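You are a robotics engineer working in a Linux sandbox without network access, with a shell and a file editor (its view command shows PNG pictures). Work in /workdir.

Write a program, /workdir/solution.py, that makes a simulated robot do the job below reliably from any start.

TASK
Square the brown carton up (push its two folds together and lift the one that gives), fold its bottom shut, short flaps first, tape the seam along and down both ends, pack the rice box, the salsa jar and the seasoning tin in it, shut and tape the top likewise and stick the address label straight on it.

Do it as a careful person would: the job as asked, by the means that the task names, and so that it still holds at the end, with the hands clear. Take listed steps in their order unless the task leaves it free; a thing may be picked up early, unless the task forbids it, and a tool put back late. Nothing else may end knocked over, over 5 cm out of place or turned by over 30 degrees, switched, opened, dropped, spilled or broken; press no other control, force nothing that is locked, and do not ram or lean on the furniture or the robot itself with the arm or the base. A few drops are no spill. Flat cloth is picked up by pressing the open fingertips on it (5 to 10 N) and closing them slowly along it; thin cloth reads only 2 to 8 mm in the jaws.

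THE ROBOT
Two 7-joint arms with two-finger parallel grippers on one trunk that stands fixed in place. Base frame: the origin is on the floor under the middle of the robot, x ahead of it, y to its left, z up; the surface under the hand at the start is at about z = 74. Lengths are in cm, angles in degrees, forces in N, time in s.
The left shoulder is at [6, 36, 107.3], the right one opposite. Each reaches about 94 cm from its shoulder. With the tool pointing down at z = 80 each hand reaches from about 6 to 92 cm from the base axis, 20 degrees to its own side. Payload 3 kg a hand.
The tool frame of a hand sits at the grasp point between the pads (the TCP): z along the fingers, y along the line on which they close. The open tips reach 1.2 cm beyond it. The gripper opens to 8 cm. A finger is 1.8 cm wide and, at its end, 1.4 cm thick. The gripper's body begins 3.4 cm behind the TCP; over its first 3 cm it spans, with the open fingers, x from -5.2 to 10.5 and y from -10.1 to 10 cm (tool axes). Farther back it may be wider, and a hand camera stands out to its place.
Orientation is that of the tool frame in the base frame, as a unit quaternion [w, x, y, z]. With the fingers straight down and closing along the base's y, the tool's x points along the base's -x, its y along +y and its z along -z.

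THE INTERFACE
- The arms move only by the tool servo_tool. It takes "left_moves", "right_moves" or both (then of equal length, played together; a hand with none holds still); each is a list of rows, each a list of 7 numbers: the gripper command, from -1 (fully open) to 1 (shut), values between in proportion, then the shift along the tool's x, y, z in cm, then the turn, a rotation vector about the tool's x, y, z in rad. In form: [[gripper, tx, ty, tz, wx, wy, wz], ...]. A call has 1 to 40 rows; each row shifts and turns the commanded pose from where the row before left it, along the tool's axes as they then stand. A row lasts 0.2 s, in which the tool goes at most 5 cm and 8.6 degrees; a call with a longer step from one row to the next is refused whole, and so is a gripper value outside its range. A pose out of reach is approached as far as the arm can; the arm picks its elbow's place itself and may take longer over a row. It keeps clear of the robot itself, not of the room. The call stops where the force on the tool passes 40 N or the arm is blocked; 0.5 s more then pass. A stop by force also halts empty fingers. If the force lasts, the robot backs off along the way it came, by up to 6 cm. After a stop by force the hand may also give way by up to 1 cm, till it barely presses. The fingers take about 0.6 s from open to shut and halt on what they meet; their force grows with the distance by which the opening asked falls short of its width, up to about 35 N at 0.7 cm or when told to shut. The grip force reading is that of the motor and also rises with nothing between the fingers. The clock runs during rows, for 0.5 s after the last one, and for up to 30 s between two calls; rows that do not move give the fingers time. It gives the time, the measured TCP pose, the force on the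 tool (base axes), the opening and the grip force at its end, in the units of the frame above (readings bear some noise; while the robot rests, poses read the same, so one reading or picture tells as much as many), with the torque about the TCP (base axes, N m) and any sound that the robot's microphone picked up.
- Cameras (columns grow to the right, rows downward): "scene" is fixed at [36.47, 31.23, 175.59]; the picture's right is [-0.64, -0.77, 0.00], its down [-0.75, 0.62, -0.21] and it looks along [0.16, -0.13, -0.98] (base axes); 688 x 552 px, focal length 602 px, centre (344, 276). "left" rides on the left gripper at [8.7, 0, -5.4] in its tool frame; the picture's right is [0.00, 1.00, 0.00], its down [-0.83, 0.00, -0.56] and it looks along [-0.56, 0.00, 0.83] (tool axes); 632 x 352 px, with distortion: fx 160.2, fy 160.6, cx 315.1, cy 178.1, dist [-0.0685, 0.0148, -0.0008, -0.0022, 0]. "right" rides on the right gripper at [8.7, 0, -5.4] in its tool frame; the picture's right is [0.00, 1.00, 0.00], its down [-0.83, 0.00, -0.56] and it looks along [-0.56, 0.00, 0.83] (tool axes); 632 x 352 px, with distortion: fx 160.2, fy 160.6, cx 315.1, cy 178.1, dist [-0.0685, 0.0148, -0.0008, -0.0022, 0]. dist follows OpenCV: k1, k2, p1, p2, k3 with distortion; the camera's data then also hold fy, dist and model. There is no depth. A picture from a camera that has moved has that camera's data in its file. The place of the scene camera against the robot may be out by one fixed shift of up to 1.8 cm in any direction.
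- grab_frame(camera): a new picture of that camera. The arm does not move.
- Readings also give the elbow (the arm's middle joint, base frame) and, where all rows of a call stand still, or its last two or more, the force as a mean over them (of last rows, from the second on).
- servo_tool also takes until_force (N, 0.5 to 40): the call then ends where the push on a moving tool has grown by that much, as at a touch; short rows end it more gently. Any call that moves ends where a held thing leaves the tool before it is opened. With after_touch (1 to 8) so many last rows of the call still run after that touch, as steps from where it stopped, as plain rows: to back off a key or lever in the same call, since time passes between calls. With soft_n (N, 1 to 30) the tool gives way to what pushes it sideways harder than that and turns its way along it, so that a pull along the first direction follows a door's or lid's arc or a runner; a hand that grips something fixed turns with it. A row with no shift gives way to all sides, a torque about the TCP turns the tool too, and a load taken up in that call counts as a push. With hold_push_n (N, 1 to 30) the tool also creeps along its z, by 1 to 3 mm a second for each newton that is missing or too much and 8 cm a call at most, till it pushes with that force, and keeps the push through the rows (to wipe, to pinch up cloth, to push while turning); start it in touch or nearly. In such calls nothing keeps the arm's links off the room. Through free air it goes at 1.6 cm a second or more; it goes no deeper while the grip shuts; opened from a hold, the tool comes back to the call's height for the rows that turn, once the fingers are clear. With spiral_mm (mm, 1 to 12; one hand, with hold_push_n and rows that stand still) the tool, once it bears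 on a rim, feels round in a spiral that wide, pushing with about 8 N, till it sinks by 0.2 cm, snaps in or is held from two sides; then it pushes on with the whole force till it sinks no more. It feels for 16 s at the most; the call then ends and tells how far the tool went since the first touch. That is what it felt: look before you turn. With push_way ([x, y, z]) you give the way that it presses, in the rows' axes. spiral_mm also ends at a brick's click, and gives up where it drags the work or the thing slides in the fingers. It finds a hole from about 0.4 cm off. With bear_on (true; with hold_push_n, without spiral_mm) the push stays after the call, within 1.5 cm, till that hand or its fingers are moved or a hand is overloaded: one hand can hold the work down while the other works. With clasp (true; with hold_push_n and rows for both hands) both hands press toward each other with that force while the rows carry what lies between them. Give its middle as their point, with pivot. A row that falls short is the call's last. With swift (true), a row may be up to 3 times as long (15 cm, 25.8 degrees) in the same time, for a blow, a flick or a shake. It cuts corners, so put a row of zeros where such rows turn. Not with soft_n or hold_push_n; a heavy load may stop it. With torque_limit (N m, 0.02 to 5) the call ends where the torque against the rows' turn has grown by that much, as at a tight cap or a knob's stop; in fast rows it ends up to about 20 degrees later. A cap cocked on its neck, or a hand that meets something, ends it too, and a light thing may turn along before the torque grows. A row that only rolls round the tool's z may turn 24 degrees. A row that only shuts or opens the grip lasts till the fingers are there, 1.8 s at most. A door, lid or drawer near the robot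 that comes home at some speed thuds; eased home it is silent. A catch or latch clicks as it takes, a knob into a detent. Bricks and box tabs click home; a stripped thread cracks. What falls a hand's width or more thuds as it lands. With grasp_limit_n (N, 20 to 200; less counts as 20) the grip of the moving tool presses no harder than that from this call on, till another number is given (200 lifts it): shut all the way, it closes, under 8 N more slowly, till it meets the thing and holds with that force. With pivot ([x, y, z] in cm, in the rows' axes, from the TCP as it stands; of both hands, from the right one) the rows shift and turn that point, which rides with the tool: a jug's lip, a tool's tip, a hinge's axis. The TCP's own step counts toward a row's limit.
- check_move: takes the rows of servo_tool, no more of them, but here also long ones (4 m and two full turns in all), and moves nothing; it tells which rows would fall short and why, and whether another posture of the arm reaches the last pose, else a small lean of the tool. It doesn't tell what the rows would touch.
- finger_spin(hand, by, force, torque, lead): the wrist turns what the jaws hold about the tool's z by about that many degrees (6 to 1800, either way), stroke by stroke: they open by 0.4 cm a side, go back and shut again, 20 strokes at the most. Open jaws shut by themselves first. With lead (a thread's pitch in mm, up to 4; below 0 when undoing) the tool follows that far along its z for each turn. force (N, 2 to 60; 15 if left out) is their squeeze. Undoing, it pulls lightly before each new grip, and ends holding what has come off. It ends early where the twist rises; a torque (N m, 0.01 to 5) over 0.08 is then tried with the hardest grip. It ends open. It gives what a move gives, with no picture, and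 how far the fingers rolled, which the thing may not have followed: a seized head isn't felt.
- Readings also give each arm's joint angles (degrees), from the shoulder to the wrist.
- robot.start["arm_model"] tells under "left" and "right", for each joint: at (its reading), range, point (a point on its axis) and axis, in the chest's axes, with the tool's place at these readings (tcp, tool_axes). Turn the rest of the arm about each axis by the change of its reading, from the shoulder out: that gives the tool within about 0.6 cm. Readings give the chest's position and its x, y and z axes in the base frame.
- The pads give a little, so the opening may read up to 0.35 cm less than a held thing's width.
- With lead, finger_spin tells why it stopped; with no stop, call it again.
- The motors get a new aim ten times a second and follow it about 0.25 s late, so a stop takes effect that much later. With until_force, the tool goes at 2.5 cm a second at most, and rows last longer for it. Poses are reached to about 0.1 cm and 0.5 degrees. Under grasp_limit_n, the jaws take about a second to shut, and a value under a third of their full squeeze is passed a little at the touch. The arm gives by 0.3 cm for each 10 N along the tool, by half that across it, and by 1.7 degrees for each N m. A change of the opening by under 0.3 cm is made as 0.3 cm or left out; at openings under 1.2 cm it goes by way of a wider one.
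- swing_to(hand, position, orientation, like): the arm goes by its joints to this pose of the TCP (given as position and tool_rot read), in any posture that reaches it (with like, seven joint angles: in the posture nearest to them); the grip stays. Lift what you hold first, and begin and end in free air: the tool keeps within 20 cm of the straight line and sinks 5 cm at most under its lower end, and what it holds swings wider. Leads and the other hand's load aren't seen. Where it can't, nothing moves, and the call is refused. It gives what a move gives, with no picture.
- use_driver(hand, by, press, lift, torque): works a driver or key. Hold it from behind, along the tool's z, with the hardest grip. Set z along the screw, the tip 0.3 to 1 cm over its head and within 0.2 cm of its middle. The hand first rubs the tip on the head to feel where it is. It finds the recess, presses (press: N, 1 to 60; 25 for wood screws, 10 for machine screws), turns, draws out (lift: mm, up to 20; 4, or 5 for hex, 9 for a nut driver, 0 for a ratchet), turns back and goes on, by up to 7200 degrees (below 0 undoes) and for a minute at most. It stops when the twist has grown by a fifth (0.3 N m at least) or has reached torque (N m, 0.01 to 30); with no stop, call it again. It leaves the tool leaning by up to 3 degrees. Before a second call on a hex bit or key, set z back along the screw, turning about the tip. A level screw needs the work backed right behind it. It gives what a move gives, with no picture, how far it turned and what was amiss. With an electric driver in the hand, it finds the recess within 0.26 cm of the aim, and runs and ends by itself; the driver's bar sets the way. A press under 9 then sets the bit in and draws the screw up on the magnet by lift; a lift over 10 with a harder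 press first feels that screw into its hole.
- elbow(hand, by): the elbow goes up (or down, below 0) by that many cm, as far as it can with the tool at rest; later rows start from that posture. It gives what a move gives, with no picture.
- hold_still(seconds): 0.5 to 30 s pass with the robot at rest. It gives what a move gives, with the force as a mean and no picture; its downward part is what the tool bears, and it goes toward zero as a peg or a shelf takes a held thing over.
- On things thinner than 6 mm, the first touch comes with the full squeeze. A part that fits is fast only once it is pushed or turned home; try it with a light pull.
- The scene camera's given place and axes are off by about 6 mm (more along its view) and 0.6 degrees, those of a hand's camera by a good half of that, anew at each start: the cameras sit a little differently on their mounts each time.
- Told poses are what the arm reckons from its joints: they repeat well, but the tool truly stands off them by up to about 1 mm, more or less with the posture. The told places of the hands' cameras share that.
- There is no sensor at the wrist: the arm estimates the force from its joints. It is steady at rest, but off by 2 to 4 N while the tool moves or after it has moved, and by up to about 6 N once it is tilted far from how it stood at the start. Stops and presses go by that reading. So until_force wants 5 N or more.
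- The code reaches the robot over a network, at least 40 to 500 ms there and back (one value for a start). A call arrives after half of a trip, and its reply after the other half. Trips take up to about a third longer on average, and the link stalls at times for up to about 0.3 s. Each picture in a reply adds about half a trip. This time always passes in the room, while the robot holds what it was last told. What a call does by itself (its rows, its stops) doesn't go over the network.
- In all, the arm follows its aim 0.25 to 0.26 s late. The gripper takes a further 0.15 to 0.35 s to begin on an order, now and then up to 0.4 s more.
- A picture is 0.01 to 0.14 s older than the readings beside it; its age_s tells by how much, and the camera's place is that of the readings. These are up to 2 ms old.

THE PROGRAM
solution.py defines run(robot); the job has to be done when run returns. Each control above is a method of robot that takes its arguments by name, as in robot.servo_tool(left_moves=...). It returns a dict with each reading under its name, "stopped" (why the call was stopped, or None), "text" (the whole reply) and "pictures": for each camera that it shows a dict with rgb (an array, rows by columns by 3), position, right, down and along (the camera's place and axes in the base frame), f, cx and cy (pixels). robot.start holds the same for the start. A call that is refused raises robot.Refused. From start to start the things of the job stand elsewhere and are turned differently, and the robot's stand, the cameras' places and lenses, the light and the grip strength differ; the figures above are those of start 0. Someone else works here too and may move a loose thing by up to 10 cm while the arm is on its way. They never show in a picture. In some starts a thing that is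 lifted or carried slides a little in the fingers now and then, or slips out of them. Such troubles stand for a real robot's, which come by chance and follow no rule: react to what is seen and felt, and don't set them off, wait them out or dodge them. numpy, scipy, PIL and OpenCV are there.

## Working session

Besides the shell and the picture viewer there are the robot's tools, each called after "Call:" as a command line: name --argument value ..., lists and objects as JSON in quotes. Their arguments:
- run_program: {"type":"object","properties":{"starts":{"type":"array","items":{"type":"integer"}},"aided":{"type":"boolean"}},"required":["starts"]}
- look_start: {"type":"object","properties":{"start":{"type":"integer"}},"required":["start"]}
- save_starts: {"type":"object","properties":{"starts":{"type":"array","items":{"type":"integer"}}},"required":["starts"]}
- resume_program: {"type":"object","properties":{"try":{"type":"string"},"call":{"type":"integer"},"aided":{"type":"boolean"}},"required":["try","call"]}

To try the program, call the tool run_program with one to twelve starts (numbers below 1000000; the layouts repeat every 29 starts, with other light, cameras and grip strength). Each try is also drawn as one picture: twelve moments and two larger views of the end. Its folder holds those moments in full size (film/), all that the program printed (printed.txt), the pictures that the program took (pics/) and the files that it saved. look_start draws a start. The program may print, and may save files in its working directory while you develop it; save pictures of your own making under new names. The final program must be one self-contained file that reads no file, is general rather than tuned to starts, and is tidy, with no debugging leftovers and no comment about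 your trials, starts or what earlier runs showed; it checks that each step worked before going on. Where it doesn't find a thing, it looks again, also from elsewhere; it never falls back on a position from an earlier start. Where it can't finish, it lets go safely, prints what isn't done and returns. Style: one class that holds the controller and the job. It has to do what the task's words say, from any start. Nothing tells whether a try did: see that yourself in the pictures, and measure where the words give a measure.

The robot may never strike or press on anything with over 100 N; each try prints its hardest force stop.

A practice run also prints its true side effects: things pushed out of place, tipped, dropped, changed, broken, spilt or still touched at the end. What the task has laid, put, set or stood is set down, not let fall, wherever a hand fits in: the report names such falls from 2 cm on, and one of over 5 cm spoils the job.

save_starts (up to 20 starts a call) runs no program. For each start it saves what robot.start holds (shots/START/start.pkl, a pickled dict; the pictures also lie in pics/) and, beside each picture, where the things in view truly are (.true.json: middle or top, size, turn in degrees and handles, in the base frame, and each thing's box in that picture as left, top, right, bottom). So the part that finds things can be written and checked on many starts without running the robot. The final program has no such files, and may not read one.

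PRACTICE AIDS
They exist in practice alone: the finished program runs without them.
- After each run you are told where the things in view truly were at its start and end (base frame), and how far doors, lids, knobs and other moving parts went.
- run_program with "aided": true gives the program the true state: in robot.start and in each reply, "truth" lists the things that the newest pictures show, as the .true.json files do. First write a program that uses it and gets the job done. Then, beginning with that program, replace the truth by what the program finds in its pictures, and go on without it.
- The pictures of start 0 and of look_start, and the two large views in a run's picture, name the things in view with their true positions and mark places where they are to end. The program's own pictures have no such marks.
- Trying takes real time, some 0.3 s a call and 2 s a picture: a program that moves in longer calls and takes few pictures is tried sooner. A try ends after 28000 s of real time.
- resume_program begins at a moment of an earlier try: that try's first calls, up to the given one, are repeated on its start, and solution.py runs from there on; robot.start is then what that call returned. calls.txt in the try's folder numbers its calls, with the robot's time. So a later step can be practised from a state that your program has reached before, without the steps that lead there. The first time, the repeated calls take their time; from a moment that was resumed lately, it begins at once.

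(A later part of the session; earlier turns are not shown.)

```bash
cd /workdir && cat src/d_job.py
```

```text
    # Seeing

    def snap(self, hand):
        picture = self.note(self.robot.grab_frame(camera=hand))["pictures"][hand]
        view = untinted(make_view(picture, self.pose(hand)[:3, :3] @ self.mounts[hand]), self.tints[hand])
        view = unhidden(view, np.concatenate([self.robot_balls(each) for each in HANDS]))
        return balanced(view, self.others(), self.table)

    def look(self, centre, height=HIGH):
        """The views of both hands, from left and right above a point."""
        centre = centre[:2] * min(1, 70 / np.linalg.norm(centre[:2]))
        above = frame((*centre, np.degrees(np.arctan2(centre[1], centre[0])) / 2), height)
        self.opening.update({hand: OPEN for hand in HANDS if not len(self.load[hand])})
        poses = {hand: above @ shift(-2.5, 20 * SIDE[hand]) @ turn(Y, 10) @ pointing(-Z, -X) for hand in HANDS}
        self.enter({hand: [self.gate(hand, pose)] for hand, pose in poses.items()}, self.obstacles())
        return [self.snap(hand) for hand in HANDS]

    def track(self, views, name, least=SEEN):
        """Bring a thing's place up to date if the views show it well enough, and tell whether they do."""
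        model, old = self.model(name), self.places[name]
        place, merit = fit(views, model, [old])
        if merit < WELL_SEEN:
            found = search(views, model, old, 22, self.others(name), self.table)
            if found[1] > max(merit + 0.1, FAIRLY_SEEN):
                place, merit = found
        if merit > least:
            period = 360 if model in ("gun", "label", "leaflet", "jar lying", "tin lying") else 180
            self.places[name] = np.array([*place[:2], old[2] + wrap(place[2] - old[2], period)])
        return merit > least

    def still_there(self, hands, name):
        """Look at a thing from where the hands are, and tell whether it is where it was."""
        before = self.places[name]
        seen = self.track([self.snap(hand) for hand in hands], name)
        return seen and np.linalg.norm((self.places[name] - before) * (1, 1, 0.05 * (self.model(name) != "jar"))) < 1.5

    def seek(self, names, centre, views):
        """Find things, looking from further places until each is seen well, and give the last views."""
        merits = {}
        for offset in GLANCES:
            views = views[-2:] + self.look(centre[:2] + offset)
            for name in names:
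                if merits.get(name, 0) < WELL_SEEN:
                    place, merit = search(views, self.model(name), centre + offset, 62, self.others(name), self.table)
                    if merit > merits.get(name, SEEN):
                        self.places[name], merits[name] = place, merit
            if len(merits) == len(names) and min(merits.values()) > FAIRLY_SEEN:
                break
        missing = [name for name in names if name not in merits and name != "leaflet"]
        if missing:
            raise RuntimeError("not found: " + ", ".join(missing))
        return views[-2:]

    def survey(self):
        """Find the carton, then the table's near edge, the other things and the other edges."""
        self.places, self.table = {}, AHEAD
        first = self.seek(["carton"], np.array([55, 5]), [])
        self.table = beside(self.places["carton"])
        views = self.look(self.places["carton"])
        self.track(views, "carton")
        self.places["carton"][2] = wrap(self.places["carton"][2] + flat_turn(views, self.places["carton"]))
        first = [balanced(view, self.others(), self.table) for view in first]
        self.table = table_of(views, self.others())[:1]
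        self.seek(THINGS, self.places["carton"][:2], first)
        self.table = table_of(views, self.others())

    def identify(self, views, name, centre, radius):
        """Look for a thing that may have fallen over, and tell whether the views show it."""
        found = {model: search(views, model, centre, radius, self.others(name), self.table)
                 for model in MODELS if model.startswith(name)}
        model = max(found, key=lambda each: found[each][1])
        self.places.pop(name, None)
        if found[model][1] > FAIRLY_SEEN:
            self.places[name], self.fallen[name] = found[model][0], model
        return name in self.places

    def find(self, name):
        """A thing's place; if it has got lost, look all over the table."""
        centres = self.places["carton"][:2] + GLANCES
        if name in self.places or any(self.identify(self.look(spot, HIGH + 4), name, spot, 62) for spot in centres):
            return self.places[name]
        raise RuntimeError(f"the {name} is lost")

    def inspect(self, *states):
        """Look at the carton, and take the one of these states that it shows best."""
        height = max(HIGH, TABLE + 18 + max(bounds(state)[1][2] for state in states))
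        for offset in GLANCES:
            views = self.look(self.places["carton"][:2] + offset, height)
            self.state = max(states, key=lambda state: fit(views, state, [self.places["carton"]])[1])
            if self.track(views, "carton"):
                for name in THINGS[1:]:
                    if name in self.places:
                        self.track([without(view, self.others(name)) for view in views], name, WELL_SEEN)
                return views
        raise RuntimeError("the carton is not as it should be")

    # Choosing where to work

    def support(self, points):
        """How far the outermost of some points lies inside the table's edge."""
        return -(np.asarray(points)[..., :2] @ self.table[:, :2].T + self.table[:, 2]).max()

    def spots(self):
        """Places for the carton on the table, each with a first cost."""
        start, corners = self.places["carton"], box(both_ways(LONG), both_ways(WIDE), (0,))
        for place in box(range(40, 73, 2), range(-40, 31, 2), range(-48, 37, 6)):
            support = self.support(apply(frame(place), corners))
            if support > -3:
                yield place, (np.linalg.norm((place - start)[:2]) / 25 + abs(place[2] - start[2]) / 100
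                              + (max(2 - support, 0) / 3) ** 2 + ((place[2] - 0.4 * (place[1] - 10)) / 14) ** 2)

    def too_near(self, place):
        """The goods that a hand could not pick up beside the carton at a place."""
        room = [block(frame(place), (-25, -20, -1), (25, 20, 1))]
        return {name for name in GOODS if name in self.places
                and clearance(np.array([*self.places[name][:2], TABLE, 0]), room) < 0}

    def in_the_way(self, pose, task):
        return {name for name in GOODS if name in self.places and name not in (*task.without, *self.rooted)
                and clearance(placed(pose, task.balls), blocks_of({self.model(name): self.places[name]})).min() < 0.6}

    def costs(self, penalty, place, tasks, carrying):
        """Rate a place step by step, for tasks in the carton's frame and for carrying it there."""
        shoulders = np.array([self.arms[hand]["points"][1] for hand in HANDS])
        reach = np.concatenate([np.linalg.norm(apply(frame(place), task.wrists[hand]) - shoulder, axis=1)
                                for task in tasks for hand, shoulder in zip(HANDS, shoulders)])
        if any("gun" in task.without for task in tasks):        # the arm tapes well only along a seam that points left
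            penalty += (max(10 - place[2], 0) / 8) ** 2 + UNFIT * (place[2] < -4)
        yield penalty + (max(reach.max() - 70, 0) / 3) ** 2 + (max(27 - reach.min(), 0) / 2) ** 2
        near = self.too_near(place)
        aside = near - self.rooted
        cost = 6 * len(near) - 3 * len(aside)
        for index, (pose, task) in enumerate(stages(place, tasks, carrying), 1):
            blocking = self.in_the_way(pose, task) - aside
            aside |= blocking
            balls, blocks = placed(pose, task.balls), self.obstacles("carton", *task.without, *aside)
            cost += 3 * len(blocking) + crowding(clearance(balls, blocks).min(), 1.5)
            from_shoulders = np.linalg.norm(balls[:, :2] - shoulders[:, None, :2], axis=-1) - balls[:, 3]
            cost += crowding(from_shoulders.min() - 11, 4)
            if index >= len(tasks) or cost >= UNFIT:
                yield cost
                cost = 0
        for pose, task in reversed(list(stages(place, tasks, carrying))):
            cost = self.effort(ways_of(task.script, pose), self.obstacles("carton", *task.without, *aside))
            yield cost / 2 + (cost / 3) ** 2

    def settle(self, *groups):
        """Choose among options (penalty, place, tasks, carrying), clear the place, and carry the carton there."""
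        rated = (((option, self.costs(*option)) for option in group) for group in groups)
        _, place, tasks, carrying = self.choose(*rated)
        chosen = list(stages(place, tasks, carrying))
        for name in sorted(self.too_near(place).union(*(self.in_the_way(*stage) for stage in chosen)) - self.rooted):
            self.set_aside(name, place, np.concatenate([placed(pose, task.balls) for pose, task in chosen]))
        if carrying:
            self.carry(carrying().script, place)
        return tasks

    def choose(self, *groups):
        """The best option of the first group that has one."""
        for options in groups:
            choice = cheapest(options)
            if choice is not None:
                return choice
        raise RuntimeError("there is no room for it within reach")

    # The carton

    def approach(self, script, pose=shift(z=TABLE)):
        """Play the first move of a script, which brings the hands near the carton."""
        self.enter(ways_of(script, pose), self.obstacles("carton"))
        self.play(script[:1], pose)
        place = self.places["carton"]
        if self.state == "flat" and not self.still_there(HANDS, "carton"):
            raise RuntimeError("the carton has been moved")
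        self.places["carton"] = place       # it was measured better from above

    def perform(self, scripts, opening=OPEN):
        """Play that one of some scripts which suits the carton's place best."""
        pose, blocks = frame(self.places["carton"]), self.obstacles("carton")
        script = min(scripts, key=lambda each: self.effort(ways_of(each, pose), blocks, True))
        self.opening = {hand: opening for hand in HANDS}
        self.approach(script, pose)
        self.play(script[1:], pose)

    def carry(self, script, end):
        """Play a script that clasps the carton, if both hands then feel it between them."""
        self.opening = {hand: OPEN for hand in HANDS}
        self.approach(script)
        self.play(script[1:2])
        free = self.force("left") - self.force("right")
        self.play(script[2:3])
        across = (self.aim["left"] - self.aim["right"])[:3, 3]
        if (self.force("left") - self.force("right") - free) @ across < 4 * np.linalg.norm(across):
            self.play(script[1::-1])
            raise RuntimeError("the hands do not feel the carton")
        try:
            self.play(script[3:-2])
        except RuntimeError:
            ways = ways_of(script[:-2])
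            done = np.argmin([np.linalg.norm(pose - self.aim["left"]) for pose in ways["left"]])
            self.move({hand: way[done::-1] for hand, way in ways.items()}, 1, 5, jolts=2)
            raise
        self.places["carton"] = np.array(end)
        self.play(script[-2:])

    def square(self):
        """Square the flat carton up, after sliding it to a better place if need be."""
        start, zero = self.places["carton"], np.zeros(3)
        tasks = {lean: [task_of(squaring(lean)), task_of(turning(SQUARED, SQUARED, 1))] for lean in (0, 12)}
        stays = [(lean / 12, start, tasks[lean], None) for lean in tasks]

        def clasp_cost(bearing, offset):
            return sum(self.costs(abs(offset) / 7, start, [task_of(sliding(zero, zero, bearing, offset, 0))], None))

        def slides():
            clasps = sorted((clasp_cost(*clasp), *clasp) for clasp in itertools.product((0, 90, 180), (0, -7, 7)))
            for (end, cost), (extra, *clasp), delay in itertools.product(self.spots(), clasps[:4], (0, 0.5)):
                if extra < UNFIT and (delay == 0 or abs(end[2] - start[2]) > 30):
                    carrying = partial(carrying_task, sliding, "flat", start, end, *clasp, delay)
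                    yield cost + extra / 4, end, tasks[12], carrying

        script = self.settle(stays, slides())[0].script
        self.inspect("flat")
        self.perform([script], 4)

    def make_way(self, task):
        """Shove the standing carton until its place suits a task."""
        height = UPRIGHT if self.state == "top folded" else UPTURNED
        for _ in range(3):
            start = self.places["carton"]
            shoves = [(3 + cost, end, [task], partial(carrying_task, shoving, self.state, start, end, height))
                      for end, cost in self.spots()]
            self.settle([(0, start, [task], None), *shoves])
            if self.places["carton"] is start:
                return
            self.inspect(self.state)

    def roll(self, quarter, choices):
        """Roll the carton by a quarter turn, to a place that suits one of some lists of tasks."""
        on_the_spot = turning(np.zeros(3), np.zeros(3), quarter)
        if sum(self.costs(0, self.places["carton"], [task_of(on_the_spot[:4])], None)) >= UNFIT:
            self.make_way(task_of(on_the_spot))
        self.settle((cost, end, tasks, partial(carrying_task, turning, self.state, self.places["carton"], end, quarter))
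                    for end, cost in self.spots() for tasks in choices)

    def upturn(self):
        tape = task_of(sum(taping(UPTURNED), []), ["gun"], GUN_BALLS)
        onward = task_of(turning(np.zeros(3), np.zeros(3), 2))
        self.roll(1, [[onward, task_of(script), tape] for script in either_way(folding_bottom())])

    def turn_over(self):
        tape = task_of(sum(taping(UPRIGHT), []), ["gun", *GOODS], GUN_BALLS)
        last = task_of(turning(np.zeros(3), np.zeros(3), 3))
        self.roll(2 if self.state == "bottom taped" else 3,
                  [[last, task_of(spread), task_of(fold, GOODS), tape]
                   for fold, spread in zip(either_way(folding_top()), either_way(spreading()))])

    # The gun and the goods

    def grasp_options(self, name, hands, onward=None, leans=(0,)):
        """The options (hand, grasp, width, opening) of taking a thing, rated also for the way onward."""
        pose, blocks = frame(self.places[name]), self.obstacles(name)

        def grasp_costs(cost, hand, grasp, width, opening):
            way = stretch({hand: [shift(z=6) @ pose @ grasp, pose @ grasp]}, 1, 10)[hand]
            yield cost + np.linalg.norm(pose[:3, 3] - self.arms[hand]["points"][1]) / 15
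            gaps = clearance(hand_balls(way, opening), blocks).min(), (opening - width) / 2
            yield sum(crowding(gap + 0.5, 1.7) for gap in gaps)
            yield self.effort({hand: way[[0, -1]]}, blocks)
            yield self.effort({hand: onward(grasp, width)}, self.obstacles(name, "carton")) if onward else 0
< truncated lines 272-302 >
...=3, rest=1)
        if not self.still_there([hand], name):
            return False
        pose = frame(self.places[name]) @ grasp
        self.go(hand, at_height(pose, top + 1), step=3, rest=1)
        return self.still_there([hand], name) and not self.go(hand, pose, step=0.5, until_force=8)

    def holding(self):
        return self.width(self.held.hand) > self.held.width - 0.6

    def release(self):
        """Note that the hand is empty, and give what it held."""
        held, self.held = self.held, None
        self.load[held.hand] = ()
        return held

    def set_down(self, pose, room, untried=False):
        """Bring the held thing above a pose of the hand, lower it until it stands, and let go."""
        hand, name, _, _, width = self.held
        above = shift(z=12 if name == "gun" else 20) @ pose
        self.enter({hand: [above, pose]}, self.obstacles("carton"))
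        self.go(hand, above)
        if not self.holding():
            raise RuntimeError(f"the {name} has slipped out")
        self.go(hand, shift(z=2.5) @ pose, step=2.5, rest=2)
        if self.go(hand, shift(z=-0.4 - untried) @ pose, step=0.3, until_force=7):
            self.go(hand, shift(z=0.15) @ self.aim[hand])
        elif untried:
            self.table = np.r_[self.table, around(self.others(), 0)]
            raise RuntimeError(f"there is no table under the {name}")
        self.grip(width + room, hand)
        self.release()
        self.go(hand, self.aim[hand] @ shift(z=-3), step=1)
        self.go(hand, shift(z=12) @ self.aim[hand])

    def put_back(self):
        name, place = self.held.name, self.home if self.held.name == "gun" else self.held.place
        self.set_down(frame(place) @ self.held.grasp, 2.4)
        self.places[name] = place

    def take_gun(self):
        """Pick up the gun. It belongs where it lay first, or where someone else has since moved it."""
        before = self.find("gun")
        place = self.pick("gun", ["right"]).place
        if self.home is None or np.linalg.norm((place - before)[:2]) > 3:
            self.home = place

    def gun_is_home(self):
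        off = self.find("gun") - self.home
        return np.hypot(*off[:2]) < 3 and abs(wrap(off[2])) < 18

    def return_gun(self):
        if not self.gun_is_home():
            self.take_gun()
            self.put_back()
            self.inspect(self.state)

    def set_aside(self, name, work, swept):
        """Move one of the goods to a free place on the table that is within reach and well away from the work."""
        here, blocks, leans = self.places[name], self.obstacles(name), (0, 35, -35)
        size, swept = np.linalg.norm(bounds(self.model(name))[1][:2]), swept[swept[:, 2] < TABLE + 15]
        shoulders = {hand: self.arms[hand]["points"][1, :2] for hand in HANDS}
        packers = [hand for hand in HANDS if np.linalg.norm(shoulders[hand] - work[:2]) < 78]
        self.rooted.add(name)       # unless a grasp and a place are found for it
        hand = self.choose(*(self.grasp_options(name, hands, None, leans) for hands in (packers, HANDS)))[0]
        needed = [shoulders[each] for each in ([hand] if hand in packers else HANDS)]

        def spot_costs(place):
            reach = np.linalg.norm(place[:2] - needed, axis=1)
            yield (np.linalg.norm(place - here) / 30 + (max(42 - np.linalg.norm((place - work)[:2]), 0) / 6) ** 2
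                   + (max(reach.max() - 64, 32 - reach.min(), 0) / 5) ** 2
                   + crowding(self.support(place) - size - 1, 4))
            room = np.array([(*place[:2], TABLE + 3, size + 2), (*place[:2], TABLE + 20, 11)])
            yield crowding(clearance(room, blocks).min(), 6)
            yield crowding((np.linalg.norm(swept[:, :2] - place[:2], axis=1) - swept[:, 3]).min() - size, 6)

        spots = [np.array([x, y, here[2]]) for x in range(24, 91, 2) for y in range(-80, 81, 2)]
        place = self.choose((spot, spot_costs(spot)) for spot in spots)
        self.rooted.remove(name)
        held = self.pick(name, [hand], lambda grasp, _: [frame(place, z) @ grasp for z in (TABLE + 20, TABLE)], leans)
        self.set_down(frame(place) @ held.grasp, 2.4, untried=True)
        self.places[name] = place

    def tape(self, hinge):
        """Tape the seam at the height of the upper hinges, feeling for each face, and put the gun back."""
        parts = taping(hinge)
        self.make_way(task_of(sum(parts, []), ["gun"], GUN_BALLS))
        pose = frame(self.places["carton"])
        self.take_gun()
        self.opening["left"], straight = OPEN, self.width("right")
        self.enter(ways_of(sum(parts, []), pose), self.obstacles("carton"))
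        if self.width("right") > straight + 0.08:
            raise RuntimeError("the gun has turned in the fingers")
        self.play(parts[0], pose)
        offset = np.zeros(3)
        for part, direction, give in zip(parts[1:], (-pose[:3, 0], -Z, pose[:3, 0]), (0.15, 0.08, 0.2)):
            self.bear(direction, give, first=part is parts[1])
            offset += direction * (((self.aim["right"] - pose @ part[0][1][0][1])[:3, 3] - offset) @ direction)
            if part is parts[-1]:       # turning in the fingers, the gun has lowered its roller
                offset[2] += 7 * (self.width("right") - straight)
            self.play(part, pose, offset)
        self.put_back()

    def bear(self, direction, give, first):
        """Press the roller on a face, until the turning gun has spread the fingers so far at most.

        At first, press only until tape unrolls.
        """
        heard, width = len(self.sounds), self.width("right")
        self.feel("right", direction, 6.5, lambda: self.width("right") > width + give or (
            first and any("rip" in sound for sound in self.sounds[heard:])))

    def taped(self, before, state):
        """Tell by sight whether tape runs along the seam and down both ends."""
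        views, pose, top = self.inspect(state, before), frame(self.places["carton"]), bounds(state)[1][2]
        self.state = before
        if not shows_tape(views, pose, [(x, top) for x in np.linspace(-10.5, 10.5, 15)]):
            return False
        for end in (-1, 1):
            above = pose @ shift(end * LONG, 0, top + 9)
            hand, _ = self.enter_best([[above @ turn(Z, yaw) @ shift(4 * end) @ pointing(-Z, end * X)]
                                       for yaw in (0, -45, 45)], OPEN)
            if not shows_tape([self.snap(hand)], pose, [(end * (LONG + SKIN), top - down) for down in (2, 2.6, 3.2)]):
                return False
        self.state = state
        return True

    def pack(self, name):
        """Set one of the goods into its slot, after moving it to where a hand can take it if need be."""
        def onward(grasp, width):
            end = frame(self.places["carton"]) @ stowing(name, grasp, width)
            return [shift(z=20) @ end, end]

        self.find(name)
        if cheapest(self.grasp_options(name, HANDS, onward)) is None:
            work = self.places["carton"]
            self.set_aside(name, work, placed(frame(work), lattice(*bounds(self.state))))
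        held = self.pick(name, HANDS, onward)
        self.set_down(onward(held.grasp, held.width)[1], 1.2)

    def packed(self, name):
        """Whether the carton is seen to be fuller than before."""
        area = filling(self.inspect("spread"), frame(self.places["carton"]))
        if area < self.filled + 11:
            return False
        self.filled = area
        self.places.pop(name, None)
        return True

    # The label

    def peel_label(self):
        """Pinch the label by its overhang, and peel it off its feeder."""
        feeder, carton = frame(self.places["label"]), frame(self.places["carton"])

        def label_costs(hand, tilt, side):
            way, blocks = feeder @ peeling(tilt, side), self.obstacles("label")
            yield abs(tilt - 45) / 10 + crowding(clearance(hand_balls(way), blocks).min(), 1.5)
            yield self.effort({hand: way}, blocks)
            yield self.effort({hand: carton @ laying(side)}, self.obstacles("carton"))

        hand, tilt, side = self.choose((option, label_costs(*option))
                                       for option in itertools.product(HANDS, (37, 45, 53), (1, -1)))
        way = feeder @ peeling(tilt, side)
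        self.enter_alone(hand, way, 4.6, self.obstacles("label"))
        self.go(hand, way[0], rest=1)
        if not self.still_there([hand], "label"):
            raise RuntimeError("the label is not where it was")
        self.peeler = hand, side
        self.go(hand, way[1], step=1, rest=1)
        self.grip(1.4, hand)
        self.go(hand, way[2], step=0.4, jolts=1)
        self.load[hand] = [(0, 0, z, 3) for z in (4, 8)]
        self.grip(0, hand)
        self.go(hand, *way[3:], step=0.7, jolts=1)

    def stick_label(self):
        """Peel the label off, unless it hangs on a finger already, and lay it on the carton from its far end on."""
        if self.peeler is None or self.track(self.look(self.places["label"]), "label", FAIRLY_SEEN):
            self.peel_label()
        hand, side = self.peeler
        way = frame(self.places["carton"]) @ laying(side)
        self.enter_alone(hand, way, 0, self.obstacles("carton"))
        for _ in range(3):      # it may cling to the finger rather than to the carton
            self.go(hand, way[0], rest=3)
            self.grip(LABEL_GAP, hand)
            self.go(hand, *way[1:-2], step=0.4, rest=1)
            self.feel(hand, -Z, 7)
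            self.load[hand] = ()
            self.go(hand, *way[-3:], step=0.4)
            self.go(hand, shift(z=6) @ way[-1], rest=1)
            if self.labelled([self.snap(hand)]):
                return

    def labelled(self, views=None):
        """Whether the label is seen lying straight on the carton."""
        views = views or self.inspect("top taped")
        place = self.places["carton"]
        self.label, merit = fit(views, "stuck label", [(*(frame(place) @ LABEL_PLACE)[:2, 3], place[2])])
        return merit > WELL_SEEN and abs(wrap(self.label[2] - place[2], 180)) < 10

    def press_label(self):
        """Dab the label down all over; wiping would drag the carton along."""
        pose = frame(self.label, TABLE + UPRIGHT + SKIN + TIP)
        hand, way = self.enter_best([[pose @ shift(x, 0, 1) @ pointing(-Z, side * X) for x in np.linspace(4.6, -4.6, 5)]
                                     for side in (1, -1)], 0)
        for opening, spots in ((0, way), (4, way[::-1])):
            self.grip(opening, hand)
            for spot in spots:
                self.go(hand, spot, shift(z=-0.6) @ spot, step=1, rest=1)
                self.feel(hand, -Z, 7)
                self.go(hand, spot, step=1)

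    # The job

    def get_clear(self, hand):
        """Back off and rise. An arm that is folded up has to reach out before it can rise or swing."""
        self.aim[hand] = self.pose(hand)
        self.shunned[hand].append(self.joints(hand))
        out = (self.aim[hand][:3, 3] - self.arms[hand]["points"][1]) * (1, 1, 0)
        for length in (0, 7):
            with contextlib.suppress(*self.troubles):
                outward = shift(*length * out / np.linalg.norm(out))
                self.go(hand, outward @ self.aim[hand] @ shift(z=-2), step=1, jolts=2)
                self.rise(hand)
                if self.aim[hand][0, 3] < 33:
                    above = at_height(self.aim[hand], HIGH + 8)
                    self.go(hand, above, shift(42 - above[0, 3]) @ above)
                return

    def let_go(self):
        """After a mishap, get both hands clear, and put back what they hold or find what they have lost."""
        for _ in range(4):
            for hand in HANDS:
                self.get_clear(hand)
            with contextlib.suppress(*self.troubles):
                if self.held and self.holding():
                    self.put_back()
                elif self.held:
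                    self.find(self.release().name)
                return

    def attempt(self, step, worked):
        """Do a step until it is seen to have worked; give the last trouble if it never does."""
        self.shunned, self.rooted = {hand: [] for hand in HANDS}, set()
        for _ in range(6):
            trouble = "it does not look done"
            for action in (step, worked, worked, worked):
                try:
                    done = action()
                except Exception as error:
                    done, trouble = None, str(error)
                    self.let_go()
                if self.held or (action is worked and done is not None):
                    break
            if done or done is None:
                break
        return None if done else trouble

    def became(self, before, after):
        self.inspect(after, before)
        return self.state == after

    def steps(self):
        """The steps of the job: what each is, how it is done, and how it is checked."""
        def perform(script):
            return partial(self.perform, either_way(script))

        def became(*states):
            return partial(self.became, *states)

        return_gun = "put the tape gun back", self.return_gun, self.gun_is_home
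        return [("find the things", self.survey, lambda: len(self.table) > 1 and "gun" in self.places),
                ("square the carton up", self.square, became("flat", "tall")),
                ("stand it on its top", self.upturn, became("tall", "tube")),
                ("fold its bottom", perform(folding_bottom()), became("tube", "bottom folded")),
                ("tape its bottom", partial(self.tape, UPTURNED), partial(self.taped, "bottom folded", "bottom taped")),
                return_gun,
                ("turn it on its side", self.turn_over, became("bottom taped", "on its side")),
                ("turn it upright", self.turn_over, became("on its side", "open")),
                ("spread its top flaps", perform(spreading()), became("open", "spread")),
                *((f"pack the {name}", partial(self.pack, name), partial(self.packed, name)) for name in GOODS),
                ("fold its top", perform(folding_top()), became("spread", "top folded")),
                ("tape its top", partial(self.tape, UPRIGHT), partial(self.taped, "top folded", "top taped")),
                return_gun,
                ("lay the label on it", self.stick_label, self.labelled),
                ("press the label down", self.press_label, self.labelled)]

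    def work(self):
        """Do the steps in their order, and say what is left if one fails."""
        steps = self.steps()
        for index, (_, step, worked) in enumerate(steps):
            trouble = self.attempt(step, worked)
            if trouble:
                print(f"Not done ({trouble}):", "; ".join(what for what, _, _ in steps[index:]))
                return


def run(robot):
    Packer(robot).work()
```

```bash
cd /workdir && cat src/c_motion.py; cat dev/x_dev.py
```

```text
class Packer:
    """The controller of the two arms, and the job."""

    def __init__(self, robot):
        self.robot = robot
        self.reading = robot.start
        self.sounds = []
        self.arms = {hand: self.arm_model(hand) for hand in HANDS}
        self.aim = {hand: self.pose(hand) for hand in HANDS}
        self.opening = {hand: OPEN for hand in HANDS}
        self.load = {hand: () for hand in HANDS}
        self.mounts = {hand: mount_error(robot.start["pictures"][hand], self.pose(hand)) for hand in HANDS}
        self.tints = {hand: tint_of(robot.start["pictures"][hand]) for hand in HANDS}
        self.state = "flat"     # the model that the carton now has
        self.places = {}        # of the things that stand on the table
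        self.fallen = {}        # the models of goods that have fallen over
        self.table = AHEAD
        self.held = None
        self.home = None        # where the gun belongs
        self.peeler = None      # the hand that took the label, and its camera's side
        self.label = None       # where the label was seen on the carton
        self.filled = 0         # the area that the packed goods show
        self.shunned = {hand: [] for hand in HANDS}     # postures in which a step went wrong
        self.rooted = set()     # goods that cannot be taken out of the way
        self.troubles = RuntimeError, robot.Refused

    # Readings

    def note(self, reply):
        if "left_position" in reply:
            self.reading = reply
        self.sounds += [line for line in reply.get("text", "").splitlines() if line.startswith("heard")]
        return reply

    def pose(self, hand):
        pose = shift(*self.reading[hand + "_position"])
        pose[:3, :3] = Rotation.from_quat(np.roll(self.reading[hand + "_tool_rot"], -1)).as_matrix()
        return pose

    def force(self, hand):
        return np.array(self.reading[hand + "_force"])

    def width(self, hand):
        return self.reading[hand + "_grip_width"]

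    def joints(self, hand):
        return np.array(self.reading[hand + "_joint angles"], float)

    # Kinematics, for many postures at once

    def arm_model(self, hand):
        """An arm's joints and tool in the base frame."""
        start = self.robot.start
        model = start["arm_model"][hand]
        chest = shift(*start["chest position"])
        chest[:3, :3] = np.array(start["chest axes"]).T
        tool = shift(*model["tcp"])
        tool[:3, :3] = Rotation.from_matrix(np.array(model["tool_axes"]).T).as_matrix()
        axes = np.array(model["axis"]) @ chest[:3, :3].T
        axes /= np.linalg.norm(axes, axis=1, keepdims=True)
        return {"zero": np.array(model["at"]), "range": np.array(model["range"]).T, "axes": axes,
                "points": apply(chest, model["point"]), "tool": chest @ tool,
                "cross": np.cross(np.eye(3), axes[:, None])}

    def forward(self, hand, postures):
        """The tool's poses, and a point on each joint's axis and that axis."""
        arm = self.arms[hand]
        angles = (postures - arm["zero"])[:, :, None, None]
        steps = np.eye(3) + sin(angles) * arm["cross"] + (1 - cos(angles)) * (arm["cross"] @ arm["cross"])
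        link = np.tile(np.eye(4), (len(postures), 1, 1))
        points, axes = np.empty((2, len(postures), 7, 3))
        for i in range(7):
            points[:, i] = link[:, :3, :3] @ arm["points"][i] + link[:, :3, 3]
            axes[:, i] = link[:, :3, :3] @ arm["axes"][i]
            link[:, :3, :3] = link[:, :3, :3] @ steps[:, i]
            link[:, :3, 3] = points[:, i] - link[:, :3, :3] @ arm["points"][i]
        return link @ arm["tool"], points, axes

    def inverse(self, hand, postures, goal, rounds=4):
        """Move the postures to a pose by the least turn of the joints, as the robot does."""
        (low, high), free = self.arms[hand]["range"], 1
        for left in range(rounds, -1, -1):
            tool, points, axes = self.forward(hand, postures)
            spin = Rotation.from_matrix(goal[..., :3, :3] @ tool[:, :3, :3].transpose(0, 2, 1)).as_rotvec()
            error = np.c_[(goal[..., :3, 3] - tool[:, :3, 3]) / 100, spin]
            miss = np.linalg.norm(error, axis=1)
            if not left or miss.max() < 1e-3:
                return postures, miss
            slopes = jacobian(tool, points, axes) * free
            square = slopes.transpose(0, 2, 1) @ slopes + 1e-4 * np.eye(6)
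            change = (slopes @ np.linalg.solve(square, error[..., None]))[..., 0]
            change *= np.minimum(1, 0.4 / (np.abs(change).max(1, keepdims=True) + 1e-9))
            postures = postures + np.degrees(change)
            free = np.where((postures < low) | (postures > high), 0.05, 1)[:, :, None]
            postures = np.clip(postures, low, high)

    def sweep(self, hand, starts, ends):
        """The postures and the tool's poses along swings from starts to ends."""
        postures = np.linspace(starts, ends, 7, axis=-2)
        return postures, self.forward(hand, postures.reshape(-1, 7))[0].reshape(*postures.shape[:-1], 4, 4)

    def routes(self, hand, starts, ends, halvings=3):
        """The postures to swing through from starts to ends, so that the tool keeps near the straight line."""
        if not halvings:
            return np.stack([starts, ends], 1)
        postures, tools = self.sweep(hand, starts, ends)
        astray = stray(tools) > 0.6
        tools[:, 3, :3, 3] = tools[:, ::6, :3, 3].mean(1)
        middles = np.where(astray[:, None], self.inverse(hand, postures[:, 3], tools[:, 3], 10)[0], postures[:, 3])
        return np.concatenate([self.routes(hand, starts, middles, halvings - 1)[:, :-1],
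                               self.routes(hand, middles, ends, halvings - 1)], 1)

    def arm_balls(self, hand, postures):
        """Balls that fill an arm from the shoulder to the wrist; the forearm bulges to one side."""
        tool, points, axes = self.forward(hand, postures.reshape(-1, 7))
        shoulder, elbow, wrist = points[:, 1], points[:, 3], points[:, 4]
        upper, fore, bulge = (-SIDE[hand] * axes[:, i] for i in (2, 4, 5))
        balls = [(shoulder + upper * length, 7.5) for length in (-10, 0, 12, 24)]
        balls += [(elbow + axes[:, 3] * out, 6.3) for out in (-5, 5)]
        balls += [(wrist - fore * back + bulge * out, radius) for back, out, radius in (
            (27, 0, 6.2), (19, 3, 5.8), (13, 8, 3.8), (7, 9, 3.8), (0, 7, 5.2), (0, 0, 5.2))]
        balls += [(tool[:, :3, 3] - tool[:, :3, 2] * back, 4.7) for back in (17, 24)]
        balls = np.stack([np.c_[centre, np.full(len(centre), radius)] for centre, radius in balls], 1)
        return balls.reshape(postures.shape[:-1] + balls.shape[1:])

    def robot_balls(self, hand):
        return np.r_[self.arm_balls(hand, self.joints(hand)),
                     hand_balls(self.pose(hand), self.width(hand), self.load[hand])]

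    # Planning

    def model(self, name):
        return self.state if name == "carton" else self.fallen.get(name, name)

    def others(self, *names):
        """The models and places of all things but the named ones."""
        return {self.model(name): place for name, place in self.places.items() if name not in names}

    def obstacles(self, *names):
        return blocks_of(self.others(*names))

    def seeds(self, hand, pose):
        """A spread of postures that reach a pose."""
        postures = np.random.default_rng(0).uniform((-100, -60, -100, 40, -130, -20, -170),
                                                    (100, 70, 100, 160, 130, 160, 100), (90, 7))
        postures, miss = self.inverse(hand, postures, pose, 25)
        postures = postures[miss < 3e-3]
        return postures[np.unique(np.round(postures / 20), axis=0, return_index=True)[1]]

    def rate(self, hand, postures, way, blocks):
        """Follow a filled way from each posture; give the costs and the joints along it."""
        track, worst = [], np.zeros(len(postures))
        for pose in way:
            postures, miss = self.inverse(hand, postures, pose)
            track.append(postures)
            worst = np.maximum(worst, miss)
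        track = np.stack(track, 1)
        low, high = self.arms[hand]["range"]
        margin = np.minimum(track - low, high - track)
        margin[..., 3] = np.minimum(track[..., 3] - 26, 180 - track[..., 3])
        arm = self.arm_balls(hand, track)
        balls = arm[:, :, 4:]
        gap = np.minimum(clearance(balls, blocks), balls[..., 2] - balls[..., 3] - TABLE)
        cost = sum(3 * (np.clip(1 - margin / wanted, 0, None) ** 2).sum(-1) for wanted in (22, 10))
        cost += crowding(gap.min(-1), 3)
        cost += crowding(np.linalg.norm((arm[:, :, 2] - arm[:, :, 8])[..., :3], axis=-1) - 18.3, 4)     # folded up
        ease = np.linalg.svd(jacobian(*self.forward(hand, track.reshape(-1, 7))), compute_uv=False)[:, -1]
        cost += crowding(ease.reshape(cost.shape) - 0.04, 0.06)     # near a singularity the force reading is wrong
        cost += 0.5 * (np.clip(36 - SIDE[hand] * balls[:, :, :2, 1].mean(-1), 0, None) / 30) ** 2
        cost += 0.5 * (np.clip(130 - balls[:, :, :2, 2].mean(-1), 0, None) / 25) ** 2
        cost += (np.clip(15 - track[..., 5], 0, None) / 12) ** 2        # a straight wrist spins round
        twist = np.abs(track[:, [0, -1], 4])
        cost[:, [0, -1]] += (np.clip(twist - 115, 0, None) / 8) ** 2        # a twisted one cannot swing
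        for posture in self.shunned[hand]:
            cost += 3 * np.exp(-(np.abs(track - posture).max(-1) / 20) ** 2)
        return cost.max(1) + np.where(worst > 5e-3, UNFIT + 100 * worst, 0), track

    def gate(self, hand, pose):
        """The pose above all things from which a hand comes to a pose, drawn in if that is too far out."""
        pose = at_height(pose, max(HIGH, pose[2, 3]))
        out = pose[:3, 3] - 27 * pose[:3, 2] - self.arms[hand]["points"][1]
        spare = np.sqrt(max(66 ** 2 - out[2] ** 2, 0)) / np.hypot(*out[:2])
        return shift(*out[:2] * min(spare - 1, 0)) @ pose

    def postures(self, hand, way, blocks, transit):
        """The postures in which to begin a way: (cost, joints along the way, straight there)."""
        seeds = self.seeds(hand, way[0])
        if not len(seeds):
            return []
        penalty = np.zeros(len(seeds))
        if transit:
            here, others = self.gate(hand, self.aim[hand]), self.obstacles()
            now = self.inverse(hand, self.joints(hand)[None], here, 8)[0]
            routes = self.routes(hand, now + 0 * seeds, seeds)
            sweep, tools = self.sweep(hand, routes[:, :-1], routes[:, 1:])
            balls = np.concatenate([hand_balls(tools, OPEN, self.load[hand]),
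                                    self.arm_balls(hand, sweep)[..., 4:, :]], -2)
            gap = np.minimum(clearance(balls, others), balls[..., 2] - balls[..., 3] - TABLE - 8).min((1, 2, 3))
            penalty = 0.5 + np.abs(np.diff(routes, axis=1)).max(2).sum(1) / 300 + crowding(gap, 4) / 2
            penalty += 3 * stray(tools).max(1) ** 4
            lead = stretch({hand: [here, way[0]]}, 5, 12)[hand]
            cost, track = self.rate(hand, now, lead, others)
            cost += crowding(clearance(hand_balls(lead, OPEN, self.load[hand]), others).min(), 1)
            seeds, penalty = np.r_[track[:, -1], seeds], np.r_[np.maximum(cost - 2.5, 0), penalty]
        cost, track = self.rate(hand, seeds, way, blocks)
        cost += penalty
        return [(cost[i], track[i], transit and i == 0) for i in np.argsort(cost) if cost[i] < UNFIT]

    def plans(self, ways, blocks, transit=True):
        """The arms' postures for ways played together, best first: (cost, {hand: option})."""
        ways = stretch({hand: [self.gate(hand, way[0]), *way] for hand, way in ways.items()}, 6, 14)
        options = [[(*option, self.arm_balls(hand, option[1])[:, 2:])
                    for option in self.postures(hand, way, blocks, transit)] for hand, way in ways.items()]
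        resting = [self.robot_balls(hand)[None] for hand in HANDS if transit and hand not in ways]
        gates = [hand_balls(way[:1], OPEN, self.load[hand]) for hand, way in ways.items()]
        near = crowding(apart(*gates) - 1.5, 3) if len(gates) > 1 else 0
        queue = sorted((near + sum(option[0] for option in choice), index, False, choice)
                       for index, choice in enumerate(itertools.product(*options)))
        while queue and queue[0][0] < UNFIT:
            cost, index, whole, choice = heapq.heappop(queue)
            bodies = [option[3] for option in choice] + resting
            if whole or len(bodies) == 1:
                yield cost, {hand: option[1:3] for hand, option in zip(ways, choice)}
            else:
                heapq.heappush(queue, (cost + crowding(apart(*bodies) - 2.5, 5), index, True, choice))

    def effort(self, ways, blocks, transit=False):
        return next(self.plans(ways, blocks, transit), [UNFIT])[0]

    # Motion

    def rows(self, ways, rest=0):
        """The robot's rows for filled ways, and so many more in which the hands stand still."""
        rows = {}
        for hand, way in ways.items():
            steps = np.linalg.inv(way[:-1]) @ way[1:]
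            steps = np.c_[steps[:, :3, 3], Rotation.from_matrix(steps[:, :3, :3]).as_rotvec()]
            steps = np.r_[steps, np.zeros((rest, 6))]
            rows[hand + "_moves"] = np.c_[np.full(len(steps), 1 - 2 * self.opening[hand] / OPEN), steps].tolist()
        return rows

    def in_reach(self, ways):
        """Ask the robot whether it can follow the ways from its present postures."""
        count = len(next(iter(ways.values())))
        kept = np.unique(np.linspace(0, count - 1, 40).round().astype(int))
        rows = self.rows({hand: np.array([self.aim[hand], *np.array(way)[kept]]) for hand, way in ways.items()})
        misses = re.findall(r"short by ([\d.]+) cm and ([\d.]+) deg", self.robot.check_move(**rows)["text"])
        return all(float(length) < 0.5 and float(angle) < 3 for length, angle in misses)

    def move(self, ways, step=4.0, angle=8.0, rest=0, jolts=0, **options):
        """Play ways from the commanded poses on, a step in 0.2 s, going on after so many stops by force."""
        ways = stretch({hand: [self.aim[hand], *way] for hand, way in ways.items()}, step, angle)
        rows = self.rows(ways, rest)
        for first in range(0, len(next(iter(rows.values()))), 40):
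            part = {name: moves[first:first + 40] for name, moves in rows.items()}
            stopped = self.note(self.robot.servo_tool(**part, **options))["stopped"]
            if stopped:
                break
        for hand, way in ways.items():
            off, give = np.linalg.inv(way[-1]) @ self.pose(hand), 1 + np.linalg.norm(self.force(hand)) / 12
            if not stopped and (np.linalg.norm(off[:3, 3]) > give or np.trace(off[:3, :3]) < 1 + 2 * cos(6)):
                stopped = f"the {hand} hand fell short"
        for hand, way in ways.items():
            self.aim[hand] = self.pose(hand) if stopped else way[-1]
        row = re.search(r"row (\d+).*force", stopped or "")
        if row and jolts:
            left = {hand: way[min(first + int(row[1]), len(way) - 1):] for hand, way in ways.items()}
            return self.move(left, step / 2, angle, rest, jolts - 1)
        if stopped and "until_force" not in options:
            raise RuntimeError(stopped)
        return stopped

    def go(self, hand, *way, **options):
        return self.move({hand: way}, **options)

    def play(self, script, pose=shift(z=TABLE), offset=(0, 0, 0)):
        """Play a script in the frame of a pose, with the right hand's way shifted by an offset."""
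        poses = {"left": pose, "right": shift(*offset) @ pose}
        for step, pairs in script:
            here = [np.linalg.inv(poses[hand]) @ self.aim[hand] for hand in HANDS]
            ways = ways_of([(step, [here, *pairs])], np.eye(4))
            self.move({hand: poses[hand] @ way[1:] for hand, way in ways.items()}, step, 7, rest=2, jolts=1)

    def feel(self, hand, direction, force, enough=bool):
        """Go on in small steps until the hand pushes with a force, or something yields just short of it."""
        free, pushes = self.force(hand), []
        for _ in range(22):
            self.go(hand, shift(*0.2 * direction) @ self.aim[hand], rest=1)
            pushes.append((free - self.force(hand)) @ direction / force)
            if pushes[-1] > 1 or sum(push > 0.7 for push in pushes) > 2 or enough():
                return
        raise RuntimeError(f"the {hand} hand feels nothing")

    def grip(self, opening, *hands):
        self.opening.update({hand: min(opening, OPEN) for hand in hands})
        self.move({hand: [self.aim[hand]] for hand in hands}, rest=4, jolts=1)

    def rise(self, *hands):
        low = {hand: [self.gate(hand, self.aim[hand])] for hand in hands if self.aim[hand][2, 3] < HIGH - 0.5}
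        if low:
            self.move(low)

    def enter(self, ways, blocks, detour=True):
        """Bring the hands high above the beginnings of their ways, in postures that suit the ways."""
        self.rise(*ways)
        refusal = "it is out of reach"
        gates = {hand: self.gate(hand, way[0]) for hand, way in ways.items()}
        for _, chosen in list(itertools.islice(self.plans(ways, blocks), 12)):
            try:
                for hand, (track, straight) in chosen.items():
                    if not straight:
                        self.swing(hand, gates[hand], track[0])
                self.move({hand: [gates[hand]] for hand in ways})
                if self.in_reach(ways):
                    return
            except self.troubles as error:
                refusal = str(error)
                if "force" in refusal or "held thing" in refusal:
                    raise
        if not detour:
            raise RuntimeError(refusal)
        for hand in ways:
            self.park(hand)
        self.enter(ways, blocks, detour=False)

    def park(self, hand):
        self.enter({hand: [shift(36, 42 * SIDE[hand], HIGH + 3) @ pointing(-Z, -X)]}, self.obstacles(), detour=False)

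    def enter_alone(self, hand, way, opening, blocks):
        self.park(OTHER[hand])
        self.opening[hand] = min(opening, OPEN)
        self.enter({hand: way}, blocks)

    def enter_best(self, ways, opening):
        """Bring either hand to the beginning of that one of some ways near the carton which suits it best."""
        blocks = self.obstacles("carton")
        hand, way = min(itertools.product(HANDS, ways), key=lambda pair: self.effort(dict([pair]), blocks))
        self.enter_alone(hand, way, opening, blocks)
        self.go(hand, way[0], rest=1)
        return hand, way

    def swing(self, hand, pose, posture):
        """Go to a pose by the joints, stopping where the route bends."""
        route = self.routes(hand, self.joints(hand)[None], posture[None])[0]
        stops = route[1:-1][np.abs(np.diff(route, 2, axis=0)).max(1) > 0.1]
        for pose, posture in (*zip(self.forward(hand, stops)[0], stops), (pose, posture)):
            reply = self.note(self.robot.swing_to(
                hand=hand, position=pose[:3, 3].tolist(), like=posture.tolist(),
                orientation=np.roll(Rotation.from_matrix(pose[:3, :3]).as_quat(), 1).tolist()))
            self.aim[hand] = self.pose(hand) if reply["stopped"] else pose
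            if reply["stopped"]:
                raise RuntimeError(reply["stopped"])
import pickle,time,os,glob,traceback,sys,re
np.set_printoptions(precision=1, suppress=True, linewidth=170)
NAMES={'rice':'rice box','jar':'salsa jar','tin':'seasoning tin','gun':'red tape gun','label':'address label','leaflet':'leaflet'}
class Count:
    def __init__(s,r): s.r=r; s.n=0; s.start=r.start; s.Refused=r.Refused
    def __getattr__(s,k):
        f=getattr(s.r,k)
        def g(**kw):
            t=time.time()
            try: r=f(**kw)
            except s.Refused as e:
                if k!='swing_to': Dev.me.log('     REFUSED',k,str(e)[:200])
                raise
            s.n+=1
            if k=='check_move' and 'every row' not in r['text']: Dev.me.log('     check',f'{time.time()-t:.1f}s',r['text'][:230])
            return r
        return g
_fit,_shows=fit,shows_tape
_filling=filling
def filling(*a):
    r=_filling(*a); Dev.me.log('  filling',round(r)); return r
def shows_tape(views,pose,line):
    r=_shows(views,pose,line); Dev.me.log('  tape?',np.array(line[0]),r); return r
def fit(views,name,*a):
    r=_fit(views,name,*a)
    if name=='stuck label':
        s=Dev.me; t=s.T.get('address label'); s.log('  stuck label',r[0],f'{r[1]:.2f}',t and (t['centre'],t['yaw'],t['tilt'],t['foot_top_z']),s.T.get('brown carton front top flap',{}).get('centre'))
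    return r
class Dev(Packer):
    T={}; QUIET=False; nv=0; issues=[]; STRICT=False
    def log(s,*a): print(f"[{s.robot.n} t{s.reading['time']:.0f}]",*a,file=s.out); s.out.flush()
    def note(s,r):
        for t in r.get('truth') or []: s.T[t['name']]=t
        n=len(s.sounds); r=super().note(r); st=r.get('stopped') or ''
        if s.sounds[n:] or st and 'as much as' not in st: s.log('   >>',*s.sounds[n:],st[:110])
        return r
    def carton_truth(s):
        T=s.T
        if 'brown carton' not in T: return ''
        o=' '.join(f"{n.split()[2][:2]}{n.split()[3][0].upper()}{t['now']:.0f}" for n,t in sorted(T.items()) if 'now' in t and 'carton' in n and abs(t['now'])>0.5)
        t=T['brown carton']; return f"{t['centre']} yaw {t['yaw']} tilt {t.get('tilt')} {o}"
    def snap(s,h):
        v=super().snap(h); s.nv+=1
        pickle.dump(dict(view=dict(v,rgb=np.float16(v['rgb']),seen=np.float16(v['seen'])),T=dict(s.T),places=dict(s.places),state=s.state,hand=h,pose=s.pose(h)),open(f'v{s.robot.n:03d}.pkl','wb'))
        return v
    def identify(s,views,name,*a):
        r=super().identify(views,name,*a); t=s.T.get(NAMES[name])
        s.log('  IDENT',name,r and (s.model(name),s.places[name]),r and [round(float(search(views,m,*a,s.others(name),s.table)[1]),2) for m in MODELS if m.startswith(name)],t and (t['centre'],t['yaw'],t.get('tilt')))
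        return r
    def track(s,views,name,*k):
        old=s.places[name].copy(); r=super().track(views,name,*k); model=s.model(name); p=s.places[name]; t=s.T.get(NAMES.get(name))
        show=name=='carton' or len(views)==1 or np.linalg.norm((p-old)[:2])>0.8
        m=show and _fit(views,model or name,[p])[1]
        if name=='carton': s.log('  see',model,p,f'{m:.2f}','moved',p-old,s.carton_truth())
        elif show: s.log('  see',name,p,f'{m:.2f}','moved',p-old,'err',t and (p[:2]-t['centre'][:2]).round(2).tolist(),t and round(wrap(p[2]-t['yaw'],90),1))
        return r
    def inspect(s,*states):
        v=super().inspect(*states)
        if len(states)>1: s.log('  merits',*[f"{m}={_fit(v,m,[s.places['carton']])[1]:.2f}" for m in states])
        return v
    def choose(s,*options):
        t=time.process_time(); c=super().choose(*options)
        s.log('  chose',[x.args[4:] if isinstance(x,partial) else x if not isinstance(x,np.ndarray) or x.ndim==1 else x[:3,[0,3]].T.ravel() for x in c if not isinstance(x,list)] if isinstance(c,tuple) else c,f'{time.process_time()-t:.0f}s'); return c
    def move(s,ways,*a,**k):
        moved=[h for h in ways if len(ways)==1 or not np.allclose(ways[h][-1],s.aim[h],atol=.01)]
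        try: return super().move(ways,*a,**k)
        finally:
            if (k.get('rest') or k.get('until_force')) and not s.QUIET: s.log('     mv',*[f"{h[0]} {s.pose(h)[:3,3]} F{s.force(h)} w{s.width(h)}" for h in ways if h in moved])
    def feel(s,h,d,force,enough=bool):
        a=s.aim[h]; s.QUIET=True; f0=s.force(h); H=[]
        def e(): H.append(round(float((f0-s.force(h))@d),1)); return enough()
        try: super().feel(h,d,force,e)
        finally: s.QUIET=False; s.log('     felt',round((s.aim[h]-a)[:3,3]@d,1),H[-6:],round(float((f0-s.force(h))@d),1),'w',s.width(h))
    def swing(s,h,*a):
        try: super().swing(h,*a)
        except s.robot.Refused as e: s.log('     refused',h,s.joints(h).round(0),a[1].round(0),len(a),str(e)[:140]); raise
        s.log('     swing',h,s.joints(h).round(0),'off',np.abs(s.joints(h)-a[1]).max().round(0))
    def holding(s):
        r=super().holding(); s.held and s.log('     holding',s.held[1],r,s.width(s.held[0]),'grip',s.reading[s.held[0]+'_finger_force']); return r
    def let_go(s):
        e=sys.exc_info()[1]; where=[f.name for f in traceback.extract_tb(e.__traceback__)][1:]
        s.log('TROUBLE',repr(e)[:150],where); status(s,'',s.out); s.issues.append(f'{s.step}@{s.robot.n}:{str(e)[:60]}'); super().let_go()
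def start(robot,resume=None):
    robot=Count(robot); first=0
    s=Dev(robot) if not resume else Dev.__new__(Dev)
    if resume:
        folder,first=resume; folder=glob.glob(f'/workdir/runs/{folder}*')[0]
        d=pickle.load(open(f'{folder}/state{first}.pkl','rb')); s.__dict__.update(dict(rooted=set(),tints={h:np.ones(3,np.float32) for h in HANDS},peeler=None,label=None,held=None,fallen={},home=None,filled=0,shunned={h:[] for h in HANDS}),**d); s.robot=robot; robot.n=d['calls']; s.troubles=RuntimeError,robot.Refused
    s.out=open('log.txt','w'); s.note(robot.start); Dev.me=s
    return s,first
def save(s,i):
    d={k:v for k,v in s.__dict__.items() if k not in('robot','out','troubles')}; d['calls']=s.robot.n; d['held']=None; pickle.dump(d,open(f'state{i}.pkl','wb'))
def drive(robot,resume=None,last=99,hook=None):
    s,first=start(robot,resume); t0=time.time(); hook and hook(s)
    for i,(name,step,worked) in enumerate(s.steps()):
        if i<first: continue
        save(s,i); s.step=i
        if i>last: break
        s.log('STEP',i,name)
        def check():
            try: r=worked()
            except s.troubles as e: s.log('CHECK ERROR',repr(e)[:150]); s.issues.append(f'{i}@{s.robot.n}:check {str(e)[:50]}'); raise
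            if not r: s.log('NOT DONE'); s.issues.append(f'{i}@{s.robot.n}:notdone')
            return r
        try: trouble=s.attempt(step,check)
        except Exception as e: s.log(traceback.format_exc()[-900:]); trouble=repr(e)
        if trouble: save(s,99); print('FAILED',i,name,trouble[:150]); break
        if i==0: s.log(s.places,s.table.round(2).tolist())
    else: save(s,i+1); print('all done')
    if s.issues: print(*s.issues[:8],sep=' | ')
    s.log('END real',round(time.time()-t0)); return s
def attach(robot,folder,step,calls):
    s,_=start(robot,(folder,step)); s.robot.n=calls; s.out=sys.stdout
    s.aim={h:s.pose(h) for h in HANDS}; s.opening={h:round(s.width(h)*2)/2 for h in HANDS}; return s
def status(s,tag='',file=None):
    o=[]
    for h in HANDS:
        o.append(f"{h[0]} {s.pose(h)[:3,3]} F{s.force(h)} q{s.joints(h).round(0)}")
    a,b=s.robot_balls('left')[4:,None],s.robot_balls('right')[None,4:]
    g=np.linalg.norm(a[...,:3]-b[...,:3],axis=-1)-a[...,3]-b[...,3]
    print(tag,re.sub(' +',' ',' | '.join(o)).replace('. ',' '),f'gap {g.min():.1f}',np.unravel_index(g.argmin(),g.shape)[0]+4,np.unravel_index(g.argmin(),g.shape)[1]+4,file=file)
def shot(s,cam,name,key='address'):
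    from PIL import Image
    r=s.note(s.robot.grab_frame(camera=cam)); Image.fromarray(r['pictures'][cam]['rgb']).save(name+'.png')
    P=np.linalg.inv(frame(s.places['carton']))
    print(name,*[(apply(P,[x['centre']])[0].round(1).tolist(),round(wrap(x.get('yaw',0)-s.places['carton'][2],90),1),x.get('tilt'),x.get('foot_top_z')) for x in r.get('truth') or [] if key in x['name']])
```

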